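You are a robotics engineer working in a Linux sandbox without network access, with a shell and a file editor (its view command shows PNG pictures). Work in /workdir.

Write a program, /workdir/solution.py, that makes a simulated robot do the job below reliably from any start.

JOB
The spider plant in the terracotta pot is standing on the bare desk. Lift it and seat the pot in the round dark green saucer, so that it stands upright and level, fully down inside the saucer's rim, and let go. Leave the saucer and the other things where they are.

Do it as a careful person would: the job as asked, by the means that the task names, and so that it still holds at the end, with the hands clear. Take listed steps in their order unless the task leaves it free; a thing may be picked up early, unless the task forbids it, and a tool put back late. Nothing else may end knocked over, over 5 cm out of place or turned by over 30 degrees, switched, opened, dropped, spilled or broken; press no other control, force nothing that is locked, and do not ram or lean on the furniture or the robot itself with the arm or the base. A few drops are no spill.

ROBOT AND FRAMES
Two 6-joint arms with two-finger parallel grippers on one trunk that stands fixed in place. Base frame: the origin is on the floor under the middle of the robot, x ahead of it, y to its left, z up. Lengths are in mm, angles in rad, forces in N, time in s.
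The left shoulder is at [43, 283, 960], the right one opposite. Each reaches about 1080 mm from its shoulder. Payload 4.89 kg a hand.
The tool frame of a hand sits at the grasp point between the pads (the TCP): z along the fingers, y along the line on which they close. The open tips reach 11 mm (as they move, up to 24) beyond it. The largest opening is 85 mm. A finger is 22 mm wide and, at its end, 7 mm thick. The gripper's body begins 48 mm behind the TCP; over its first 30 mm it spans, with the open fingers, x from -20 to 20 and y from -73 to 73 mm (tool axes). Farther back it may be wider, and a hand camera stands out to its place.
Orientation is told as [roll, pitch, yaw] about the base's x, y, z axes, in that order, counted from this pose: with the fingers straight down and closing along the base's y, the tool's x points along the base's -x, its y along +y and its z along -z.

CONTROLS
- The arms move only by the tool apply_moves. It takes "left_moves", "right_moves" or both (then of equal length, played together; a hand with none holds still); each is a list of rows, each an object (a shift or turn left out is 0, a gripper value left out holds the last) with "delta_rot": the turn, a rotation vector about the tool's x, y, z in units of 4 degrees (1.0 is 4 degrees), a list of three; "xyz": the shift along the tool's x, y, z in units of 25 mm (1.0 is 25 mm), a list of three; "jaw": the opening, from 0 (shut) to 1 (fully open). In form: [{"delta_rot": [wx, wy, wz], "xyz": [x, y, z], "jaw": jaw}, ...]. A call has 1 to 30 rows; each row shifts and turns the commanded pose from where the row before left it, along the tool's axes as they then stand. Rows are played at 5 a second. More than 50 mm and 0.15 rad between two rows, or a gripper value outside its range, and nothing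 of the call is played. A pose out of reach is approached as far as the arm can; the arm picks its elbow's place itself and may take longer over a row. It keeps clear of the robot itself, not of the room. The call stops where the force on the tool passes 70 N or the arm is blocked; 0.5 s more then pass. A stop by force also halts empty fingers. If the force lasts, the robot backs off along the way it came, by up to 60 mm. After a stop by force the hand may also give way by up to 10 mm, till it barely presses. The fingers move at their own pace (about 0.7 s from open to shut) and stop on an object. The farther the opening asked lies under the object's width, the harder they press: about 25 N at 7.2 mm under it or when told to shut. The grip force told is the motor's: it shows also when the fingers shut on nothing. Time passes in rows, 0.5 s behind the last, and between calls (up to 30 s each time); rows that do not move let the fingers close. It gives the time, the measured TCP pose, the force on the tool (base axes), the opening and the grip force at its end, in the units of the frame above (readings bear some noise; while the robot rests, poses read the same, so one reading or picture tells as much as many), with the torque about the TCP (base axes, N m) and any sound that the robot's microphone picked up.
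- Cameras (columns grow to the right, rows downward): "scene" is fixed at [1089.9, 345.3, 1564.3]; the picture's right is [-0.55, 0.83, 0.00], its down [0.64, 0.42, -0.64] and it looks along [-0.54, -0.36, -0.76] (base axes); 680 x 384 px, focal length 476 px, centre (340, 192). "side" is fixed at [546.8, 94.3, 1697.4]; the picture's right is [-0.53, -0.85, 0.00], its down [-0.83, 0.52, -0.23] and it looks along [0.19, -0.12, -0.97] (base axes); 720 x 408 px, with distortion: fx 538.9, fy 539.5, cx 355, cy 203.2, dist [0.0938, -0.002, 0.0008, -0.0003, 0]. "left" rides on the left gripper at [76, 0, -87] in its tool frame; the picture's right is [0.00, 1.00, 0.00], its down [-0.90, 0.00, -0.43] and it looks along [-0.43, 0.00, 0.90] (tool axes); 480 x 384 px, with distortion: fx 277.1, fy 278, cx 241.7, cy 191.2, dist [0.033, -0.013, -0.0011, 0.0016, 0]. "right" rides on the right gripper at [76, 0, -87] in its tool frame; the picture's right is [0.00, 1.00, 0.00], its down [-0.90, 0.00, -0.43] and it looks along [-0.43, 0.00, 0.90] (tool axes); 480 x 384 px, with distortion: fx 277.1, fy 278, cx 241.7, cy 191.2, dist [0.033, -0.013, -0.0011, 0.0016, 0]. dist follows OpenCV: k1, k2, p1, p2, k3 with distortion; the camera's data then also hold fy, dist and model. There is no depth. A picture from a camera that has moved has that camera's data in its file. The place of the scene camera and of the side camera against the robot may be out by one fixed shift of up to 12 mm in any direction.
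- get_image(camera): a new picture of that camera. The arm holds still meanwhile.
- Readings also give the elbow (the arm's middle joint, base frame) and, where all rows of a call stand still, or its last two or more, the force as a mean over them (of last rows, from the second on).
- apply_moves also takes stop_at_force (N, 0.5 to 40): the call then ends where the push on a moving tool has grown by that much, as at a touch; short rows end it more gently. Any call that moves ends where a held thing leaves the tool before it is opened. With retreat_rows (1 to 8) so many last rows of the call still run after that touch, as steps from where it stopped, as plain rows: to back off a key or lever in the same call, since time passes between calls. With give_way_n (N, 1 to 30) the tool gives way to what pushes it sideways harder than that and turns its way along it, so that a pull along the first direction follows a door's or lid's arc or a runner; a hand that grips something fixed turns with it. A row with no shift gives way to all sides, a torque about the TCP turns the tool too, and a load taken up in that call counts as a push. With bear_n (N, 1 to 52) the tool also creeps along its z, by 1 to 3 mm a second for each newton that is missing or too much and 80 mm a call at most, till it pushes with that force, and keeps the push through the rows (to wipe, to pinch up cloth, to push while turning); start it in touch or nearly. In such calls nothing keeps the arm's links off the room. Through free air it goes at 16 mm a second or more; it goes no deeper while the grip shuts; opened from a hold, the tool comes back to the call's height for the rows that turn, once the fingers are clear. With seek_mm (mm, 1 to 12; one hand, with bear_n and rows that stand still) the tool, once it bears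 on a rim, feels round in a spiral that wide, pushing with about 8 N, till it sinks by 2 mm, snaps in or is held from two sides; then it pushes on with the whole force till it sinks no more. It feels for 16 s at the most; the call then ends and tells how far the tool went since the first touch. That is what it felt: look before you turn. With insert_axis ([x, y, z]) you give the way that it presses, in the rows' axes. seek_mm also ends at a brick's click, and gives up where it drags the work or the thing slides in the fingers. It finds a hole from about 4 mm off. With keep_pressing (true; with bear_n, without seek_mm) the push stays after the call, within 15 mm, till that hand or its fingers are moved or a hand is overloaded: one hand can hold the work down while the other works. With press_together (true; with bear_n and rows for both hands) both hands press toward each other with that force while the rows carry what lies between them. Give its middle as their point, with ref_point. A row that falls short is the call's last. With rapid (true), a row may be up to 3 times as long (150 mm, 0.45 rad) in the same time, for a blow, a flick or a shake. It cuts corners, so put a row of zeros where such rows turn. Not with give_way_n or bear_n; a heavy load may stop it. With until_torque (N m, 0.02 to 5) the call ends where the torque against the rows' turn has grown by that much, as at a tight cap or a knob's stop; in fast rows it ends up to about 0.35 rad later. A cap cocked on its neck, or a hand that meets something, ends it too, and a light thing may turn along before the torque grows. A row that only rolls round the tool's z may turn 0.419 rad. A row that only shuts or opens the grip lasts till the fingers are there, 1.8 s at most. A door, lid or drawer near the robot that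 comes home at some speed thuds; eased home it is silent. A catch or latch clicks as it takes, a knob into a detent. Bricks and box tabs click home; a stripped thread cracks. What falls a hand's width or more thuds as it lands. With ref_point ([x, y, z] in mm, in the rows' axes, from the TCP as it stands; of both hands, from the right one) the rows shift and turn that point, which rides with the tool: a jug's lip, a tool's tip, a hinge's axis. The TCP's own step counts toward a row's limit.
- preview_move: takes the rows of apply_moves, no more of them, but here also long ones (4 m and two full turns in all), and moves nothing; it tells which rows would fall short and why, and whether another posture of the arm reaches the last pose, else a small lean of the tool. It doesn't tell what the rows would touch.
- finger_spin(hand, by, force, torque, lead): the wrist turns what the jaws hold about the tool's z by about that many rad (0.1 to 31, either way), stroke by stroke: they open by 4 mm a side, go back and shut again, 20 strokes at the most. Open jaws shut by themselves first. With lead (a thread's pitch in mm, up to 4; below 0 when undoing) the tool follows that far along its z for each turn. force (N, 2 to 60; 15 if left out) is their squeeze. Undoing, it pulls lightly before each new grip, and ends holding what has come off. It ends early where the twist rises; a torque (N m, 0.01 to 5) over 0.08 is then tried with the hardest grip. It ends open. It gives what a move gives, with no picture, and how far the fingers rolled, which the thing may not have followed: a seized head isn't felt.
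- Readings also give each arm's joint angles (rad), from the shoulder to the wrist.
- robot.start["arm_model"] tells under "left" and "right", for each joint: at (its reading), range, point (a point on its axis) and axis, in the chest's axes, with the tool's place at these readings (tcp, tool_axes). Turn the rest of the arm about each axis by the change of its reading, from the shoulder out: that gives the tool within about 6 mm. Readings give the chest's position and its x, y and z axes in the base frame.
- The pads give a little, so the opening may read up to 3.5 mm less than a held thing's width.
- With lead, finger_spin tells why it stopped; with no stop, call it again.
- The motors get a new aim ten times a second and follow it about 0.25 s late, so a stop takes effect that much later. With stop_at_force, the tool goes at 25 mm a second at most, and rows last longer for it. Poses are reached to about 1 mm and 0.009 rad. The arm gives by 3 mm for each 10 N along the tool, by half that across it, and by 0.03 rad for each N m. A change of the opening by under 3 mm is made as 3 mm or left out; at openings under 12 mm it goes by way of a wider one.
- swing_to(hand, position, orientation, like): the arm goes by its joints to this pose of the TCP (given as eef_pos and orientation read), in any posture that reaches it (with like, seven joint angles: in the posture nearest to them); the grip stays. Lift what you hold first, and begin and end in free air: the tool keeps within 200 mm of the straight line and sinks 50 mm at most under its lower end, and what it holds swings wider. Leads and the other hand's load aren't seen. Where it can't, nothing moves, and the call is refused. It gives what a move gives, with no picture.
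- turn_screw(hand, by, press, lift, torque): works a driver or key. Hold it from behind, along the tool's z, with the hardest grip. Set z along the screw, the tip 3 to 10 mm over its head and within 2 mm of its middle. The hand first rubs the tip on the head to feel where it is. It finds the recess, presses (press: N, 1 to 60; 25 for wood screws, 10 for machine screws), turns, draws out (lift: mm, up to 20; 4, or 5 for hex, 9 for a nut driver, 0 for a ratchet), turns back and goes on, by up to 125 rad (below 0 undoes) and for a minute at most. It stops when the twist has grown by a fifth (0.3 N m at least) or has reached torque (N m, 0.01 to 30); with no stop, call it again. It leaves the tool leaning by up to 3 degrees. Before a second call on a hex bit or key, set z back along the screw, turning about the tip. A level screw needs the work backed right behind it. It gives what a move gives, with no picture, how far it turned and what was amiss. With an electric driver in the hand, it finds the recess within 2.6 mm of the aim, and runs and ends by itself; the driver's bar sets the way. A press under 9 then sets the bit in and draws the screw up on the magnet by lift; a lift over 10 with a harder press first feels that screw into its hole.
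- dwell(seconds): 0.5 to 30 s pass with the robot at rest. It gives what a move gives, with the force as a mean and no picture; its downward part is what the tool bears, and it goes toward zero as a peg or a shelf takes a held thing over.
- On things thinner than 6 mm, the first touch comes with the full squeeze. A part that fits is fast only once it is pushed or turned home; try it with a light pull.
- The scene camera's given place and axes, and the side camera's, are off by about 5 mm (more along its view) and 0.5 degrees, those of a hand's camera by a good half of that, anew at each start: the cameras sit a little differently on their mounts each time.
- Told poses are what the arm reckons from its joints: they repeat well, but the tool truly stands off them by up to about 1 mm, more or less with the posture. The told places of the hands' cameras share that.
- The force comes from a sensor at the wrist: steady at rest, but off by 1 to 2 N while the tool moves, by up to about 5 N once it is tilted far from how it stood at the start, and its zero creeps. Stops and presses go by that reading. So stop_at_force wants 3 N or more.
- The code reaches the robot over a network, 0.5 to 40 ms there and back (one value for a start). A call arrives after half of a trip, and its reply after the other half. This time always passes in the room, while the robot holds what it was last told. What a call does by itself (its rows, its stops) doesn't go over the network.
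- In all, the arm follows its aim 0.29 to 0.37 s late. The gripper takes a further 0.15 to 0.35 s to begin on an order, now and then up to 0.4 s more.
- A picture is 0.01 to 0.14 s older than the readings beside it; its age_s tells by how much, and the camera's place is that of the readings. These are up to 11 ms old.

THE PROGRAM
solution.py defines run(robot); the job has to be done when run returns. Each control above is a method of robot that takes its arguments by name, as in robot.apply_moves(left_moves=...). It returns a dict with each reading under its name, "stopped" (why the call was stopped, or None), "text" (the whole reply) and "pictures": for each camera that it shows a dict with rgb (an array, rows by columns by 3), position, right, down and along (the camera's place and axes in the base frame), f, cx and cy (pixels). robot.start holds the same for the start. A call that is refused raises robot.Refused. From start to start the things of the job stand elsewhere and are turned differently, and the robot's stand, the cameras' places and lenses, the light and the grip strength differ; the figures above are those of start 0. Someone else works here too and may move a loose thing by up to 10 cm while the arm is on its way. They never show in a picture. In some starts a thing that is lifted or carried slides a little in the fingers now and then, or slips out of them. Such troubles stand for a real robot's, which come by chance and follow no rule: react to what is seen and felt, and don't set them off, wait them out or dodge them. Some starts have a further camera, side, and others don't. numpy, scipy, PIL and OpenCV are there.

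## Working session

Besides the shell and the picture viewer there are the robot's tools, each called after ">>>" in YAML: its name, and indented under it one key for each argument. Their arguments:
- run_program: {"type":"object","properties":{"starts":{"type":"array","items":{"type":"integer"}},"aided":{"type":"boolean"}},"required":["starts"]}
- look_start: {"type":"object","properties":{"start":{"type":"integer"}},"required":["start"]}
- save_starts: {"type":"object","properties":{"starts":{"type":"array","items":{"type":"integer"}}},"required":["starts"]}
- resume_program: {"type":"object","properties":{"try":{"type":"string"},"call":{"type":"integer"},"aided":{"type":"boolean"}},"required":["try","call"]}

Start 0 reads:
clock: 0.0
left_eef_pos: [512.3, 228.0, 1095.0]
left_orientation: [0.0, 0.0, 0.0]
left_ft_force: [0.0, 0.0, 0.0]
left_ft_torque: [0.0, 0.0, 0.0]
left_width: 85.1
left_gripper_force: 0.0
left_joint angles: [0.126, -0.038, 0.0, 1.731, 1.691, 1.571, 0.124]
left_elbow: [43.1, 415.1, 1385.0]
right_eef_pos: [608.4, -233.8, 1117.4]
right_orientation: [0.0, 0.0, 0.002]
right_ft_force: [0.0, 0.0, 0.0]
right_ft_torque: [0.0, 0.0, 0.0]
right_width: 85.1
right_gripper_force: 0.1
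right_joint angles: [0.094, 0.171, 0.0, 1.45, 1.62, 1.571, 0.093]
right_elbow: [130.8, -406.0, 1379.1]
chest position: [0.1, -0.1, 959.9]
chest axes: [[1.0, -0.0002, 0.0], [0.0002, 1.0, 0.0], [0.0, 0.0, 1.0]]
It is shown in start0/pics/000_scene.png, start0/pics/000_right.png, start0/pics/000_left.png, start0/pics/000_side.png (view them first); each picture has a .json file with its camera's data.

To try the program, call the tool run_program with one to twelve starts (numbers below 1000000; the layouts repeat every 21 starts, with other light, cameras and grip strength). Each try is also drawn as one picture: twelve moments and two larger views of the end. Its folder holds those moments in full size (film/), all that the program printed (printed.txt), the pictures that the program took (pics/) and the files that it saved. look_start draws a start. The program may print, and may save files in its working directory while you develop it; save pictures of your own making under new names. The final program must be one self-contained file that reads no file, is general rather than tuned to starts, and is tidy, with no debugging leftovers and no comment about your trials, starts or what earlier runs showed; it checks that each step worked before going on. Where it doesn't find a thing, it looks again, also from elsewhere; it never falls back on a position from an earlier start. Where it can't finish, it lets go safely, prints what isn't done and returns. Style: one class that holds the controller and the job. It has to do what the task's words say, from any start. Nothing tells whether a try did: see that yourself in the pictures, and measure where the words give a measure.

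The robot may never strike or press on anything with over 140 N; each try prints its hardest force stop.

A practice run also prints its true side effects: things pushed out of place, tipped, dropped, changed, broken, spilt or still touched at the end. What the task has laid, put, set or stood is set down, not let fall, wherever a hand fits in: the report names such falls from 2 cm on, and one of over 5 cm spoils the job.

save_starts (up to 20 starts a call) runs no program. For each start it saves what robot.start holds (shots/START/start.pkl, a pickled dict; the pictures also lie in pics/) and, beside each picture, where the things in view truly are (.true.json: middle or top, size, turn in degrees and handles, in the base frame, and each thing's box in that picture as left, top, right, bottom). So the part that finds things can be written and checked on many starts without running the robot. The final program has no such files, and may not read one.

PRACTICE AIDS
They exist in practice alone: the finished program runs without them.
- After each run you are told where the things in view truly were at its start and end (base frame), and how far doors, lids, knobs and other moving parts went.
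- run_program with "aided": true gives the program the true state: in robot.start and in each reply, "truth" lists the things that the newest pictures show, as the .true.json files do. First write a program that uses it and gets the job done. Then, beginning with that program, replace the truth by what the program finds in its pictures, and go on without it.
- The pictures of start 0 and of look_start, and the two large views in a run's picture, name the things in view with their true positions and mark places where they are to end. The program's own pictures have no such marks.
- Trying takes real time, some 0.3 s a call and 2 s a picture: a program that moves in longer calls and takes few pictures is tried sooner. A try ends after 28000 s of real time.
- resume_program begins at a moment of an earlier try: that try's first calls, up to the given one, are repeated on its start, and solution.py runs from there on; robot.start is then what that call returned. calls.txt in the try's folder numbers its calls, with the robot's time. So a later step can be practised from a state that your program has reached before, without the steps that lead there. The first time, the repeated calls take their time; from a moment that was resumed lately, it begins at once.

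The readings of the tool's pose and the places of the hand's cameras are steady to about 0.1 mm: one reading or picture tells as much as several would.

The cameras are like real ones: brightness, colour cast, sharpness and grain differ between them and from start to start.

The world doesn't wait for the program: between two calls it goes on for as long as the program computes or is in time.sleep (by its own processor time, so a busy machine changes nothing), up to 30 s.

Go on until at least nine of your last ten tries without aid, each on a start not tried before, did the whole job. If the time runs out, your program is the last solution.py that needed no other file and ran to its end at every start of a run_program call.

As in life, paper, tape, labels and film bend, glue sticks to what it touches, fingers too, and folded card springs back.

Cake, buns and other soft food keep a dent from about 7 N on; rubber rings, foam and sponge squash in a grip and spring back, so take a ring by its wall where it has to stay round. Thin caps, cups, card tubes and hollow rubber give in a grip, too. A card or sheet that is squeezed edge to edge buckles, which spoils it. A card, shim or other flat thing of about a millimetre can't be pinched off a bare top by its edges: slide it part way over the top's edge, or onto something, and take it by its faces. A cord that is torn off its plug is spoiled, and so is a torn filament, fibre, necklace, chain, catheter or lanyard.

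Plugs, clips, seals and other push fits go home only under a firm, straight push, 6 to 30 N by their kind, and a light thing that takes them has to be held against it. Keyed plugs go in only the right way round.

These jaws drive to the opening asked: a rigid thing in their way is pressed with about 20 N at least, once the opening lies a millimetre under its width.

```bash
cd /workdir; ls -laR . | head -50; cat start0/pics/*.json; nproc; python3 -c "import cv2, scipy, numpy; print(cv2.__version__, scipy.__version__, numpy.__version__)"
```

```text
.:
total 16
drwxr-xr-x  4 agent agent 4096 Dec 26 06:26 .
drwxr-xr-x 22 root  root  4096 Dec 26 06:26 ..
drwxr-xr-x  2 agent agent 4096 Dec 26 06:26 pics
drwxr-xr-x  3 agent agent 4096 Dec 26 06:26 start0

./pics:
total 8
drwxr-xr-x 2 agent agent 4096 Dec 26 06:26 .
drwxr-xr-x 4 agent agent 4096 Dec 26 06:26 ..

./start0:
total 12
drwxr-xr-x 3 agent agent 4096 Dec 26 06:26 .
drwxr-xr-x 4 agent agent 4096 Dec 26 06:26 ..
drwxr-xr-x 2 agent agent 4096 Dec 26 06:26 pics

./start0/pics:
total 1324
drwxr-xr-x 2 agent agent   4096 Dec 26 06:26 .
drwxr-xr-x 3 agent agent   4096 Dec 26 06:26 ..
-rw-r--r-- 1 agent agent    267 Jan  1  1970 000_left.json
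-rw-r--r-- 1 agent agent 253129 Jan  1  1970 000_left.png
-rw-r--r-- 1 agent agent    270 Jan  1  1970 000_right.json
-rw-r--r-- 1 agent agent 208146 Jan  1  1970 000_right.png
-rw-r--r-- 1 agent agent    195 Jan  1  1970 000_scene.json
-rw-r--r-- 1 agent agent 417764 Jan  1  1970 000_scene.png
-rw-r--r-- 1 agent agent    272 Jan  1  1970 000_side.json
-rw-r--r-- 1 agent agent 448466 Jan  1  1970 000_side.png
{"position": [435.3, 228.8, 1182.1], "right": [0.0009, 1.0, 0.0002], "down": [0.9028, -0.0008, 0.43], "along": [0.43, -0.0002, -0.9028], "f": 277.1, "cx": 241.7, "cy": 191.2, "fy": 278.0, "dist": [0.033, -0.013, -0.0011, 0.0016, 0], "model": "radial", "age_s": 0.022}{"position": [532.3, -234.1, 1204.0], "right": [-0.001, 1.0, 0.0005], "down": [0.9027, 0.0006, 0.4302], "along": [0.4302, 0.0009, -0.9027], "f": 277.1, "cx": 241.7, "cy": 191.2, "fy": 278.0, "dist": [0.033, -0.013, -0.0011, 0.0016, 0], "model": "radial", "age_s": 0.038}{"position": [1089.9, 345.3, 1564.3], "right": [-0.5533, 0.833, 0.0], "down": [0.6367, 0.4229, -0.6448], "along": [-0.5371, -0.3568, -0.7643], "f": 476.5, "cx": 340.0, "cy": 192.0, "age_s": 0.09}{"position": [546.8, 94.3, 1697.4], "right": [-0.5301, -0.8479, 0.0], "down": [-0.8254, 0.516, -0.2291], "along": [0.1943, -0.1215, -0.9734], "f": 538.9, "cx": 355.0, "cy": 203.2, "fy": 539.5, "dist": [0.0938, -0.002, 0.0008, -0.0003, 0], "model": "radial", "age_s": 0.08}2
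4.12.0 1.16.1 2.3.5
```

View /workdir/start0/pics/000_scene.png

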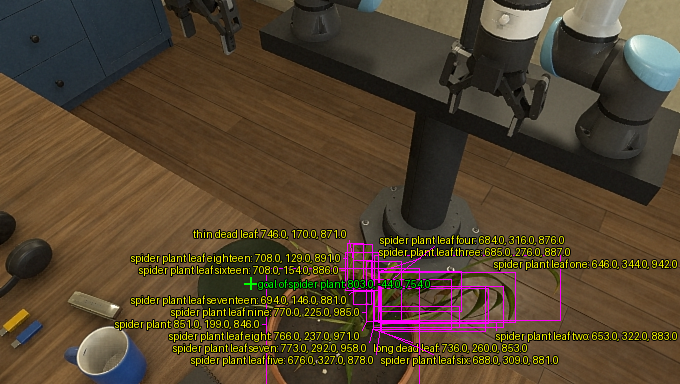

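View /workdir/start0/pics/000_side.png

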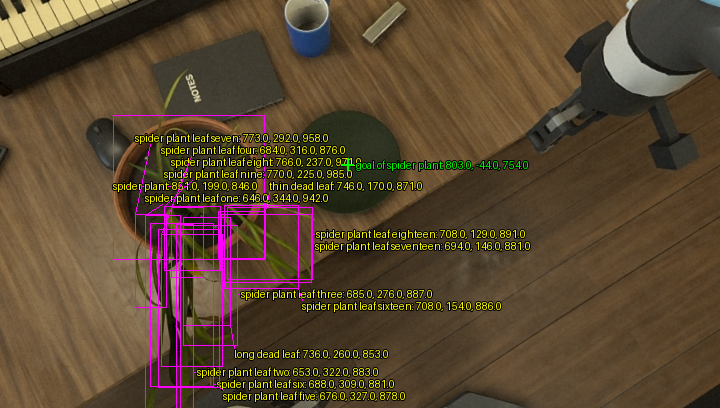

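View /workdir/start0/pics/000_left.png

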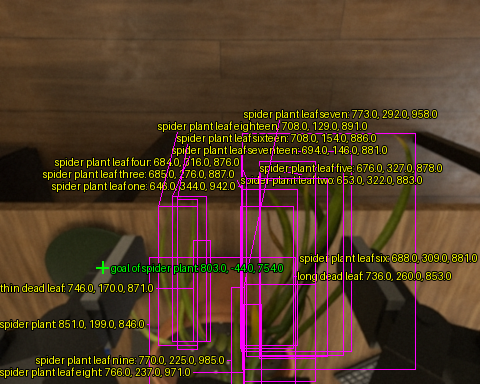

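View /workdir/start0/pics/000_right.png

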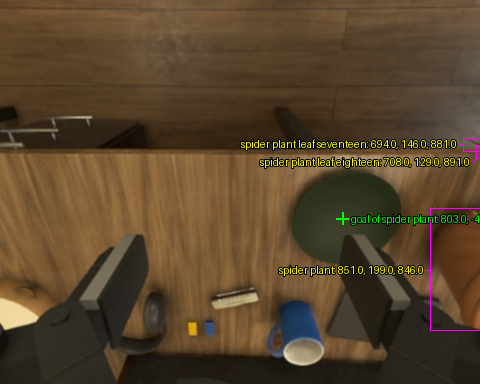

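>>> save_starts:
  starts: [0,1,2,3,4,5,6,7,8,9,10,11,12,13,14,15,16,17,18,19]

```text
shots/0: start.pkl, pics/000_scene.true.json, pics/000_right.true.json, pics/000_left.true.json, pics/000_side.true.json
shots/1: start.pkl, pics/000_scene.true.json, pics/000_right.true.json, pics/000_left.true.json, pics/000_side.true.json
shots/2: start.pkl, pics/000_scene.true.json, pics/000_right.true.json, pics/000_left.true.json, pics/000_side.true.json
shots/3: start.pkl, pics/000_scene.true.json, pics/000_right.true.json, pics/000_left.true.json, pics/000_side.true.json
shots/4: start.pkl, pics/000_scene.true.json, pics/000_right.true.json, pics/000_left.true.json, pics/000_side.true.json
shots/5: start.pkl, pics/000_scene.true.json, pics/000_right.true.json, pics/000_left.true.json, pics/000_side.true.json
shots/6: start.pkl, pics/000_scene.true.json, pics/000_right.true.json, pics/000_left.true.json, pics/000_side.true.json
shots/7: start.pkl, pics/000_scene.true.json, pics/000_right.true.json, pics/000_left.true.json, pics/000_side.true.json
shots/8: start.pkl, pics/000_scene.true.json, pics/000_right.true.json, pics/000_left.true.json, pics/000_side.true.json
shots/9: start.pkl, pics/000_scene.true.json, pics/000_right.true.json, pics/000_left.true.json, pics/000_side.true.json
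shots/10: start.pkl, pics/000_scene.true.json, pics/000_right.true.json, pics/000_left.true.json, pics/000_side.true.json
shots/11: start.pkl, pics/000_scene.true.json, pics/000_right.true.json, pics/000_left.true.json, pics/000_side.true.json
shots/12: start.pkl, pics/000_scene.true.json, pics/000_right.true.json, pics/000_left.true.json, pics/000_side.true.json
shots/13: start.pkl, pics/000_scene.true.json, pics/000_right.true.json, pics/000_left.true.json, pics/000_side.true.json
shots/14: start.pkl, pics/000_scene.true.json, pics/000_right.true.json, pics/000_left.true.json, pics/000_side.true.json
shots/15: start.pkl, pics/000_scene.true.json, pics/000_right.true.json, pics/000_left.true.json, pics/000_side.true.json
shots/16: start.pkl, pics/000_scene.true.json, pics/000_right.true.json, pics/000_left.true.json, pics/000_side.true.json
shots/17: start.pkl, pics/000_scene.true.json, pics/000_right.true.json, pics/000_left.true.json, pics/000_side.true.json
shots/18: start.pkl, pics/000_scene.true.json, pics/000_right.true.json, pics/000_left.true.json, pics/000_side.true.json
shots/19: start.pkl, pics/000_scene.true.json, pics/000_right.true.json, pics/000_left.true.json, pics/000_side.true.json
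```

```bash
cd /workdir; ls shots/0 shots/0/pics; cat shots/0/pics/000_scene.true.json; echo; python3 -c "
import pickle
s=pickle.load(open('shots/0/start.pkl','rb'))
for k,v in s.items():
    if k=='pictures':
        for c,p in v.items(): print(c,{a:(b if a!='rgb' else b.shape) for a,b in p.items()})
    else: print(k,repr(v))
"
```

```text
shots/0:
pics
start.pkl

shots/0/pics:
000_left.json
000_left.png
000_left.true.json
000_right.json
000_right.png
000_right.true.json
000_scene.json
000_scene.png
000_scene.true.json
000_side.json
000_side.png
000_side.true.json
{"time_s": 0.0, "things": [{"name": "spider plant", "centre": [851.0, 199.0, 846.0], "size": [213.0, 212.0, 191.0], "yaw": -90.0, "tilt": 0, "foot_top_z": [750.0, 941.0], "box": [266, 268, 419, 384]}, {"name": "saucer", "top": [803.0, -44.0, 754.0], "size": [127.0, 127.0], "yaw": -21.0}, {"name": "spider plant leaf one", "centre": [646.0, 344.0, 942.0], "moves": "turns", "axis": [-0.59, -0.81, 0.0], "pivot": [812.0, 229.0, 936.0], "now": 0.1, "shut_open": [-50.0, 12.0], "box": [374, 255, 560, 320]}, {"name": "spider plant leaf two", "centre": [653.0, 322.0, 883.0], "moves": "turns", "axis": [-0.56, -0.83, 0.0], "pivot": [798.0, 230.0, 929.0], "now": 0.3, "shut_open": [-50.0, 12.0], "box": [378, 272, 515, 322]}, {"name": "spider plant leaf three", "centre": [685.0, 276.0, 887.0], "moves": "turns", "axis": [-0.39, -0.92, 0.0], "pivot": [796.0, 227.0, 924.0], "now": 0.3, "shut_open": [-50.0, 12.0], "box": [379, 271, 461, 311]}, {"name": "spider plant leaf nine", "centre": [770.0, 225.0, 985.0], "moves": "turns", "axis": [-0.08, -1.0, 0.0], "pivot": [818.0, 221.0, 938.0], "now": 0.2, "shut_open": [-50.0, 12.0], "box": [366, 261, 401, 321]}, {"name": "spider plant leaf eight", "centre": [766.0, 237.0, 971.0], "moves":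 "turns", "axis": [-0.27, -0.96, 0.0], "pivot": [818.0, 222.0, 936.0], "now": 0.4, "shut_open": [-50.0, 12.0], "box": [366, 268, 419, 321]}, {"name": "long dead leaf", "centre": [736.0, 260.0, 853.0], "size": [72.0, 152.0, 162.0], "yaw": -90.0, "tilt": 0, "foot_top_z": [772.0, 935.0], "box": [373, 279, 451, 329]}, {"name": "spider plant leaf six", "centre": [688.0, 309.0, 881.0], "moves": "turns", "axis": [-0.44, -0.9, 0.0], "pivot": [818.0, 243.0, 929.0], "now": 0.2, "shut_open": [-50.0, 12.0], "box": [381, 286, 485, 331]}, {"name": "spider plant leaf five", "centre": [676.0, 327.0, 878.0], "moves": "turns", "axis": [-0.51, -0.86, 0.0], "pivot": [813.0, 239.0, 929.0], "now": 0.2, "shut_open": [-50.0, 12.0], "box": [380, 286, 503, 327]}, {"name": "spider plant leaf four", "centre": [684.0, 316.0, 876.0], "moves": "turns", "axis": [-0.52, -0.86, 0.0], "pivot": [808.0, 236.0, 928.0], "now": 0.3, "shut_open": [-50.0, 12.0], "box": [380, 288, 488, 323]}, {"name": "spider plant leaf seventeen", "centre": [694.0, 146.0, 881.0], "moves": "turns", "axis": [0.34, -0.94, 0.0], "pivot": [785.0, 177.0, 926.0], "now": 0.3, "shut_open": [-50.0, 12.0], "box": [353, 244, 372, 291]}, {"name": "spider plant leaf sixteen", "centre": [708.0, 154.0, 886.0], "moves": "turns", "axis": [0.16, -0.99, 0.0], "pivot": [793.0, 167.0, 931.0], "now": 0.3, "shut_open": [-50.0, 12.0], "box": [345, 252, 378, 290]}, {"name": "thin dead leaf", "centre": [746.0, 170.0, 871.0], "size": [25.0, 96.0, 123.0], "yaw": -90.0, "tilt": 0, "foot_top_z": [810.0, 932.0], "box": [353, 260, 371, 304]}, {"name": "spider plant leaf eighteen", "centre": [708.0, 129.0, 891.0], "moves": "turns", "axis": [0.4, -0.91, 0.0], "pivot": [789.0, 167.0, 928.0], "now": 0.3, "shut_open": [-50.0, 12.0], "box": [347, 243, 363, 288]}, {"name":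 "spider plant leaf seven", "centre": [773.0, 292.0, 958.0], "moves": "turns", "axis": [-0.72, -0.69, 0.0], "pivot": [822.0, 233.0, 937.0], "now": 0.3, "shut_open": [-50.0, 12.0], "box": [373, 306, 459, 327]}]}
stopped None
text 'clock: 0.0\nleft_eef_pos: [512.3, 228.0, 1095.0]\nleft_orientation: [0.0, 0.0, 0.0]\nleft_ft_force: [0.0, 0.0, 0.0]\nleft_ft_torque: [0.0, 0.0, 0.0]\nleft_width: 85.1\nleft_gripper_force: 0.0\nleft_joint angles: [0.126, -0.038, 0.0, 1.731, 1.691, 1.571, 0.124]\nleft_elbow: [43.1, 415.1, 1385.0]\nright_eef_pos: [608.4, -233.8, 1117.4]\nright_orientation: [0.0, 0.0, 0.002]\nright_ft_force: [0.0, 0.0, 0.0]\nright_ft_torque: [0.0, 0.0, 0.0]\nright_width: 85.1\nright_gripper_force: 0.1\nright_joint angles: [0.094, 0.171, 0.0, 1.45, 1.62, 1.571, 0.093]\nright_elbow: [130.8, -406.0, 1379.1]\nchest position: [0.1, -0.1, 959.9]\nchest axes: [[1.0, -0.0002, 0.0], [0.0002, 1.0, 0.0], [0.0, 0.0, 1.0]]'
clock 0.0
left_eef_pos [512.3, 228.0, 1095.0]
left_orientation [0.0, 0.0, 0.0]
left_ft_force [0.0, 0.0, 0.0]
left_ft_torque [0.0, 0.0, 0.0]
left_width 85.1
left_gripper_force 0.0
left_joint angles [0.126, -0.038, 0.0, 1.731, 1.691, 1.571, 0.124]
left_elbow [43.1, 415.1, 1385.0]
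right_eef_pos [608.4, -233.8, 1117.4]
right_orientation [0.0, 0.0, 0.002]
right_ft_force [0.0, 0.0, 0.0]
right_ft_torque [0.0, 0.0, 0.0]
right_width 85.1
right_gripper_force 0.1
right_joint angles [0.094, 0.171, 0.0, 1.45, 1.62, 1.571, 0.093]
right_elbow [130.8, -406.0, 1379.1]
chest position [0.1, -0.1, 959.9]
chest axes [[1.0, -0.0002, 0.0], [0.0002, 1.0, 0.0], [0.0, 0.0, 1.0]]
scene {'position': array([1089.9,  345.3, 1564.3]), 'right': array([-0.5533,  0.833 ,  0.    ]), 'down': array([ 0.6367,  0.4229, -0.6448]), 'along': array([-0.5371, -0.3568, -0.7643]), 'f': 476.5, 'cx': 340.0, 'cy': 192.0, 'age_s': 0.09, 'rgb': (384, 680, 3)}
right {'position': array([ 532.3, -234.1, 1204. ]), 'right': array([-1.e-03,  1.e+00,  5.e-04]), 'down': array([9.027e-01, 6.000e-04, 4.302e-01]), 'along': array([ 4.302e-01,  9.000e-04, -9.027e-01]), 'f': 277.1, 'cx': 241.7, 'cy': 191.2, 'fy': 278.0, 'dist': array([ 0.033 , -0.013 , -0.0011,  0.0016,  0.    ]), 'model': 'radial', 'age_s': 0.038, 'rgb': (384, 480, 3)}
left {'position': array([ 435.3,  228.8, 1182.1]), 'right': array([9.e-04, 1.e+00, 2.e-04]), 'down': array([ 9.028e-01, -8.000e-04,  4.300e-01]), 'along': array([ 4.300e-01, -2.000e-04, -9.028e-01]), 'f': 277.1, 'cx': 241.7, 'cy': 191.2, 'fy': 278.0, 'dist': array([ 0.033 , -0.013 , -0.0011,  0.0016,  0.    ]), 'model': 'radial', 'age_s': 0.022, 'rgb': (384, 480, 3)}
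side {'position': array([ 546.8,   94.3, 1697.4]), 'right': array([-0.5301, -0.8479,  0.    ]), 'down': array([-0.8254,  0.516 , -0.2291]), 'along': array([ 0.1943, -0.1215, -0.9734]), 'f': 538.9, 'cx': 355.0, 'cy': 203.2, 'fy': 539.5, 'dist': array([ 0.0938, -0.002 ,  0.0008, -0.0003,  0.    ]), 'model': 'radial', 'age_s': 0.08, 'rgb': (408, 720, 3)}
arm_model {'left': {'at': [0.12514, -0.03875, 0.0, 1.73084, 1.69157, 1.57027, 0.12462], 'range': [[-2.96706, 2.96706], [-1.65806, 1.95477], [0.0, 0.0], [0.03491, 2.86234], [-1.15192, 4.76475], [-2.96706, 2.96706], [-3.05433, 3.05433]], 'point': [[60.0, 420.0, 0.0], [42.8, 283.1, 0.0], [42.8, 283.1, 0.0], [42.8, 415.1, 424.7], [428.9, 366.6, 377.2], [413.1, 240.6, 377.2], [512.2, 228.0, 277.2]], 'axis': [[0.0, 0.0, -1.0], [0.1247, 0.9922, 0.0], [0.0, 0.0, 0.0], [0.1247, 0.9922, 0.0], [-0.1247, -0.9922, 0.0], [0.9922, -0.1247, -0.0005], [0.0006, 0.0004, 1.0]], 'slides': [False, False, False, False, False, False, False], 'tcp': [512.1, 228.0, 135.1], 'tool_axes': [[-1.0, 0.0004, 0.0006], [0.0004, 1.0, -0.0004], [-0.0006, -0.0004, -1.0]]}, 'right': {'at': [0.09407, 0.17052, 0.0, 1.44985, 1.62019, 1.57097, 0.09268], 'range': [[-2.96706, 2.96706], [-1.65806, 1.95477], [0.0, 0.0], [0.03491, 2.86234], [-1.15192, 4.76475], [-2.96706, 2.96706], [-3.05433, 3.05433]], 'point': [[60.0, -420.0, 0.0], [47.1, -282.6, 0.0], [47.1, -282.6, 0.0], [131.2, -406.3, 418.8], [521.0, -369.5, 399.4], [509.0, -243.1, 399.4], [608.6, -233.7, 299.4]], 'axis': [[0.0, 0.0, 1.0], [-0.0939, 0.9956, 0.0], [0.0, 0.0, 0.0], [-0.0939, 0.9956, 0.0], [0.0939, -0.9956, 0.0], [-0.9956, -0.0939, 0.0001], [-0.0001, -0.0002, -1.0]], 'slides': [False, False, False, False, False, False, False], 'tcp': [608.6, -233.7, 157.4], 'tool_axes': [[-1.0, -0.0014, 0.0001], [-0.0014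, 1.0, -0.0002], [-0.0001, -0.0002, -1.0]]}}
```

>>> save_starts:
  starts: [20,21,22,23,24,25,26,27,28,29,30,31,32,33,34,35,36,37,38,39]

```text
shots/20: start.pkl, pics/000_scene.true.json, pics/000_right.true.json, pics/000_left.true.json, pics/000_side.true.json
shots/21: start.pkl, pics/000_scene.true.json, pics/000_right.true.json, pics/000_left.true.json, pics/000_side.true.json
shots/22: start.pkl, pics/000_scene.true.json, pics/000_right.true.json, pics/000_left.true.json, pics/000_side.true.json
shots/23: start.pkl, pics/000_scene.true.json, pics/000_right.true.json, pics/000_left.true.json, pics/000_side.true.json
shots/24: start.pkl, pics/000_scene.true.json, pics/000_right.true.json, pics/000_left.true.json, pics/000_side.true.json
shots/25: start.pkl, pics/000_scene.true.json, pics/000_right.true.json, pics/000_left.true.json, pics/000_side.true.json
shots/26: start.pkl, pics/000_scene.true.json, pics/000_right.true.json, pics/000_left.true.json, pics/000_side.true.json
shots/27: start.pkl, pics/000_scene.true.json, pics/000_right.true.json, pics/000_left.true.json, pics/000_side.true.json
shots/28: start.pkl, pics/000_scene.true.json, pics/000_right.true.json, pics/000_left.true.json, pics/000_side.true.json
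shots/29: start.pkl, pics/000_scene.true.json, pics/000_right.true.json, pics/000_left.true.json, pics/000_side.true.json
shots/30: start.pkl, pics/000_scene.true.json, pics/000_right.true.json, pics/000_left.true.json, pics/000_side.true.json
shots/31: start.pkl, pics/000_scene.true.json, pics/000_right.true.json, pics/000_left.true.json, pics/000_side.true.json
shots/32: start.pkl, pics/000_scene.true.json, pics/000_right.true.json, pics/000_left.true.json, pics/000_side.true.json
shots/33: start.pkl, pics/000_scene.true.json, pics/000_right.true.json, pics/000_left.true.json, pics/000_side.true.json
shots/34: start.pkl, pics/000_scene.true.json, pics/000_right.true.json, pics/000_left.true.json, pics/000_side.true.json
shots/35: start.pkl, pics/000_scene.true.json, pics/000_right.true.json, pics/000_left.true.json, pics/000_side.true.json
shots/36: start.pkl, pics/000_scene.true.json, pics/000_right.true.json, pics/000_left.true.json, pics/000_side.true.json
shots/37: start.pkl, pics/000_scene.true.json, pics/000_right.true.json, pics/000_left.true.json, pics/000_side.true.json
shots/38: start.pkl, pics/000_scene.true.json, pics/000_right.true.json, pics/000_left.true.json, pics/000_side.true.json
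shots/39: start.pkl, pics/000_scene.true.json, pics/000_right.true.json, pics/000_left.true.json, pics/000_side.true.json
```

```bash
cd /workdir; mkdir -p dev; cat > dev/summ.py <<'E'
import pickle,json,glob,numpy as np
for i in range(40):
    s=pickle.load(open(f'shots/{i}/start.pkl','rb'))
    T={}
    for f in glob.glob(f'shots/{i}/pics/*.true.json'):
        for t in json.load(open(f))['things']: T[t['name']]=t
    p=T.get('spider plant',{});sa=T.get('saucer',{})
    print(i,list(s['pictures']),p.get('centre'),p.get('size'),p.get('yaw'),p.get('foot_top_z'),sa.get('top'),sa.get('size'),s['left_eef_pos'],s['right_eef_pos'],s['chest position'][2], [n for n in T if 'leaf' not in n and n not in('spider plant','saucer')])
E
python3 dev/summ.py
cat > dev/mont.py <<'E'
import pickle,numpy as np,cv2,sys
def mont(ims,cols):
    h=max(i.shape[0] for i in ims);w=max(i.shape[1] for i in ims)
    rows=(len(ims)+cols-1)//cols
    o=np.zeros((rows*h,cols*w,3),np.uint8)
    for k,i in enumerate(ims): o[k//cols*h:k//cols*h+i.shape[0],k%cols*w:k%cols*w+i.shape[1]]=i
    return o
if __name__=='__main__':
  for cam in ['scene','side','left','right']:
    for g in range(2):
      ims=[]
      for i in range(g*12,min(g*12+12,21)):
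        s=pickle.load(open(f'shots/{i}/start.pkl','rb'))
        if cam not in s['pictures']: continue
        im=s['pictures'][cam]['rgb'][:,:,::-1].copy()
        cv2.putText(im,str(i),(5,25),0,0.8,(0,255,255),2); ims.append(im)
      cv2.imwrite(f'dev/m_{cam}{g}.jpg',mont(ims,3 if cam in('scene','side') else 4))
E
python3 dev/mont.py
```

```text
0 ['scene', 'right', 'left', 'side'] [851.0, 199.0, 846.0] [213.0, 212.0, 191.0] -90.0 [750.0, 941.0] [803.0, -44.0, 754.0] [127.0, 127.0] [512.3, 228.0, 1095.0] [608.4, -233.8, 1117.4] 959.9 []
1 ['scene', 'right', 'left', 'side'] [801.0, 249.0, 846.0] [213.0, 212.0, 191.0] -90.0 [750.0, 941.0] [722.0, -45.0, 754.0] [127.0, 127.0] [516.5, 309.5, 1038.1] [545.2, -127.6, 1044.2] 960.0 []
2 ['scene', 'right', 'left', 'side'] [809.0, 209.0, 846.0] [213.0, 212.0, 191.0] -79.0 [750.0, 941.0] [824.0, -78.0, 754.0] [127.0, 127.0] [688.0, 363.5, 1047.9] [629.8, -211.4, 1098.7] 960.0 []
3 ['scene', 'right', 'left', 'side'] [845.0, 272.0, 846.0] [213.0, 212.0, 191.0] -98.0 [750.0, 941.0] [818.0, -55.0, 754.0] [127.0, 127.0] [638.4, 374.6, 1099.5] [547.1, -123.3, 1025.9] 960.1 []
4 ['scene', 'right', 'left', 'side'] [901.0, 250.0, 846.0] [213.0, 212.0, 191.0] -90.0 [750.0, 941.0] [858.0, -306.0, 754.0] [127.0, 127.0] [502.3, 248.7, 1101.0] [632.6, -349.7, 1107.5] 960.0 []
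5 ['scene', 'right', 'left', 'side'] [801.0, 250.0, 846.0] [213.0, 212.0, 191.0] -90.0 [750.0, 941.0] [763.0, -315.0, 754.0] [127.0, 127.0] [615.2, 223.2, 1117.3] [618.1, -348.3, 1114.7] 960.1 []
6 ['scene', 'right', 'left', 'side'] [803.0, 163.0, 846.0] [213.0, 212.0, 191.0] -74.0 [750.0, 941.0] [778.0, -392.0, 754.0] [127.0, 127.0] [531.0, 180.1, 1094.5] [633.1, -387.5, 1074.0] 960.0 []
7 ['scene', 'right', 'left', 'side'] [737.0, 99.0, 846.0] [213.0, 212.0, 191.0] -45.0 [750.0, 941.0] [757.0, -445.0, 754.0] [127.0, 127.0] [552.6, 93.7, 1082.9] [590.8, -467.4, 1114.6] 959.9 []
8 ['scene', 'right', 'left', 'side'] [851.0, 199.0, 846.0] [213.0, 212.0, 191.0] -90.0 [750.0, 941.0] [771.0, -286.0, 754.0] [127.0, 127.0] [519.5, 210.5, 1117.9] [624.1, -268.3, 1055.6] 960.1 []
9 ['scene', 'right', 'left', 'side'] [799.0, 100.0, 846.0] [213.0, 212.0, 191.0] -72.0 [750.0, 941.0] [809.0, -282.0, 754.0] [127.0, 127.0] [545.0, 131.3, 1046.0] [536.0, -320.2, 1098.5] 960.0 []
10 ['scene', 'right', 'left', 'side'] [735.0, 280.0, 846.0] [213.0, 212.0, 191.0] -69.0 [750.0, 941.0] [749.0, -255.0, 754.0] [127.0, 127.0] [664.6, 323.0, 1031.8] [537.6, -158.7, 1111.9] 960.0 []
11 ['scene', 'right', 'left', 'side'] [795.0, 143.0, 846.0] [213.0, 212.0, 191.0] -55.0 [750.0, 941.0] [769.0, -220.0, 754.0] [127.0, 127.0] [525.7, 194.6, 1019.5] [519.8, -208.8, 1110.9] 960.0 []
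12 ['scene', 'right', 'left', 'side'] [863.0, 201.0, 846.0] [213.0, 212.0, 191.0] -92.0 [750.0, 941.0] [862.0, -275.0, 754.0] [127.0, 127.0] [635.3, 201.6, 1062.6] [524.7, -197.2, 1099.2] 960.1 []
13 ['scene', 'right', 'left', 'side'] [800.0, 271.0, 846.0] [213.0, 212.0, 191.0] -16.0 [750.0, 941.0] [799.0, -309.0, 754.0] [127.0, 127.0] [561.0, 275.9, 1090.9] [587.1, -274.2, 1021.6] 960.0 []
14 ['scene', 'right', 'left', 'side'] [833.0, 319.0, 846.0] [213.0, 212.0, 191.0] -88.0 [750.0, 941.0] [807.0, -171.0, 754.0] [127.0, 127.0] [679.8, 418.7, 1069.8] [547.5, -120.9, 1075.4] 960.1 []
15 ['scene', 'right', 'left', 'side'] [843.0, 238.0, 846.0] [213.0, 212.0, 191.0] -53.0 [750.0, 941.0] [848.0, -444.0, 754.0] [127.0, 127.0] [415.7, 571.4, 1164.1] [643.7, -429.4, 1057.4] 960.2 ['plant saucer']
16 ['scene', 'right', 'left', 'side'] [801.0, 199.0, 846.0] [213.0, 212.0, 191.0] -90.0 [750.0, 941.0] [717.0, -104.0, 754.0] [127.0, 127.0] [694.2, 268.3, 1027.8] [527.9, -189.8, 1072.1] 960.0 []
17 ['scene', 'right', 'left', 'side'] [901.0, 149.0, 846.0] [213.0, 212.0, 191.0] -90.0 [750.0, 941.0] [868.0, -135.0, 754.0] [127.0, 127.0] [513.2, 225.3, 1076.8] [643.9, -213.3, 1076.2] 959.9 []
18 ['scene', 'right', 'left', 'side'] [809.0, 362.0, 846.0] [213.0, 212.0, 191.0] -2.0 [750.0, 941.0] [804.0, -36.0, 754.0] [127.0, 127.0] [596.0, 496.7, 1065.2] [590.3, -107.1, 1074.2] 960.0 []
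19 ['scene', 'right', 'left', 'side'] [739.0, 206.0, 846.0] [213.0, 212.0, 191.0] -10.0 [750.0, 941.0] [737.0, -359.0, 754.0] [127.0, 127.0] [524.1, 199.3, 1075.6] [628.5, -276.6, 1079.8] 960.1 []
20 ['scene', 'right', 'left', 'side'] [733.0, 190.0, 846.0] [213.0, 212.0, 191.0] -90.0 [750.0, 941.0] [761.0, -335.0, 754.0] [127.0, 127.0] [621.3, 248.2, 1112.4] [597.1, -315.9, 1077.0] 960.0 []
21 ['scene', 'right', 'left', 'side'] [851.0, 199.0, 846.0] [213.0, 212.0, 191.0] -90.0 [750.0, 941.0] [803.0, -44.0, 754.0] [127.0, 127.0] [507.0, 237.9, 1117.9] [688.3, -262.3, 1047.7] 960.1 []
22 ['scene', 'right', 'left', 'side'] [801.0, 249.0, 846.0] [213.0, 212.0, 191.0] -90.0 [750.0, 941.0] [722.0, -45.0, 754.0] [127.0, 127.0] [541.5, 355.1, 1065.9] [642.4, -150.6, 1033.6] 960.1 []
23 ['scene', 'right', 'left', 'side'] [809.0, 209.0, 846.0] [213.0, 212.0, 191.0] -79.0 [750.0, 941.0] [824.0, -78.0, 754.0] [127.0, 127.0] [558.4, 245.5, 1102.3] [682.7, -228.8, 1039.6] 960.0 []
24 ['scene', 'right', 'left', 'side'] [845.0, 272.0, 846.0] [213.0, 212.0, 191.0] -98.0 [750.0, 941.0] [818.0, -55.0, 754.0] [127.0, 127.0] [715.5, 343.8, 1016.6] [582.6, -109.7, 1057.8] 960.1 []
25 ['scene', 'right', 'left', 'side'] [901.0, 249.0, 846.0] [213.0, 212.0, 191.0] -90.0 [750.0, 941.0] [858.0, -306.0, 754.0] [127.0, 127.0] [662.2, 285.9, 1075.7] [521.7, -204.9, 1040.8] 960.1 []
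26 ['scene', 'right', 'left', 'side'] [801.0, 249.0, 846.0] [213.0, 212.0, 191.0] -90.0 [750.0, 941.0] [763.0, -315.0, 754.0] [127.0, 127.0] [702.2, 274.0, 1015.8] [622.5, -241.6, 1097.8] 959.9 []
27 ['scene', 'right', 'left', 'side'] [803.0, 163.0, 846.0] [213.0, 212.0, 191.0] -74.0 [750.0, 941.0] [778.0, -392.0, 754.0] [127.0, 127.0] [640.3, 143.3, 1031.3] [625.2, -351.5, 1080.7] 960.0 []
28 ['scene', 'right', 'left', 'side'] [737.0, 99.0, 846.0] [213.0, 212.0, 191.0] -45.0 [750.0, 941.0] [757.0, -445.0, 754.0] [127.0, 127.0] [554.4, 81.6, 1014.1] [630.8, -417.7, 1056.0] 960.1 []
29 ['scene', 'right', 'left', 'side'] [851.0, 199.0, 846.0] [213.0, 212.0, 191.0] -90.0 [750.0, 941.0] [771.0, -286.0, 754.0] [127.0, 127.0] [401.0, 596.0, 1028.8] [656.1, -273.9, 1097.6] 960.0 ['plant saucer']
30 ['scene', 'right', 'left', 'side'] [799.0, 100.0, 846.0] [213.0, 212.0, 191.0] -72.0 [750.0, 941.0] [809.0, -282.0, 754.0] [127.0, 127.0] [540.4, 149.8, 1099.5] [625.6, -412.1, 1076.4] 960.2 []
31 ['scene', 'right', 'left', 'side'] [735.0, 280.0, 846.0] [213.0, 212.0, 191.0] -69.0 [750.0, 941.0] [749.0, -255.0, 754.0] [127.0, 127.0] [389.2, 619.8, 1023.5] [521.6, -206.1, 1069.9] 960.1 ['plant saucer']
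32 ['scene', 'right', 'left', 'side'] [795.0, 143.0, 846.0] [213.0, 212.0, 191.0] -55.0 [750.0, 941.0] [769.0, -220.0, 754.0] [127.0, 127.0] [531.0, 179.6, 1031.5] [638.3, -354.2, 1054.3] 960.0 []
33 ['scene', 'right', 'left', 'side'] [863.0, 202.0, 846.0] [213.0, 212.0, 191.0] -92.0 [750.0, 941.0] [862.0, -275.0, 754.0] [127.0, 127.0] [640.4, 230.8, 1020.3] [553.9, -301.1, 1029.5] 960.0 []
34 ['scene', 'right', 'left', 'side'] [800.0, 271.0, 846.0] [213.0, 212.0, 191.0] -16.0 [750.0, 941.0] [799.0, -309.0, 754.0] [127.0, 127.0] [577.4, 286.8, 1084.0] [524.6, -197.8, 1098.6] 959.9 []
35 ['scene', 'right', 'left', 'side'] [833.0, 319.0, 846.0] [213.0, 212.0, 191.0] -88.0 [750.0, 941.0] [807.0, -171.0, 754.0] [127.0, 127.0] [658.7, 354.1, 1025.0] [620.8, -260.1, 1057.6] 959.9 []
36 ['scene', 'right', 'left', 'side'] [843.0, 238.0, 846.0] [213.0, 212.0, 191.0] -53.0 [750.0, 941.0] [848.0, -444.0, 754.0] [127.0, 127.0] [597.0, 122.8, 1084.9] [652.7, -315.6, 1084.5] 960.1 []
37 ['scene', 'right', 'left', 'side'] [801.0, 199.0, 846.0] [213.0, 212.0, 191.0] -90.0 [750.0, 941.0] [717.0, -104.0, 754.0] [127.0, 127.0] [586.2, 362.1, 1112.7] [537.0, -159.2, 1102.1] 960.0 []
38 ['scene', 'right', 'left', 'side'] [901.0, 149.0, 846.0] [213.0, 212.0, 191.0] -90.0 [750.0, 941.0] [868.0, -135.0, 754.0] [127.0, 127.0] [646.8, 214.7, 1014.9] [654.4, -315.2, 1060.8] 960.2 []
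39 ['scene', 'right', 'left', 'side'] [809.0, 362.0, 846.0] [213.0, 212.0, 191.0] -2.0 [750.0, 941.0] [804.0, -36.0, 754.0] [127.0, 127.0] [592.4, 428.3, 1119.4] [553.2, -89.1, 1030.1] 960.1 []
```

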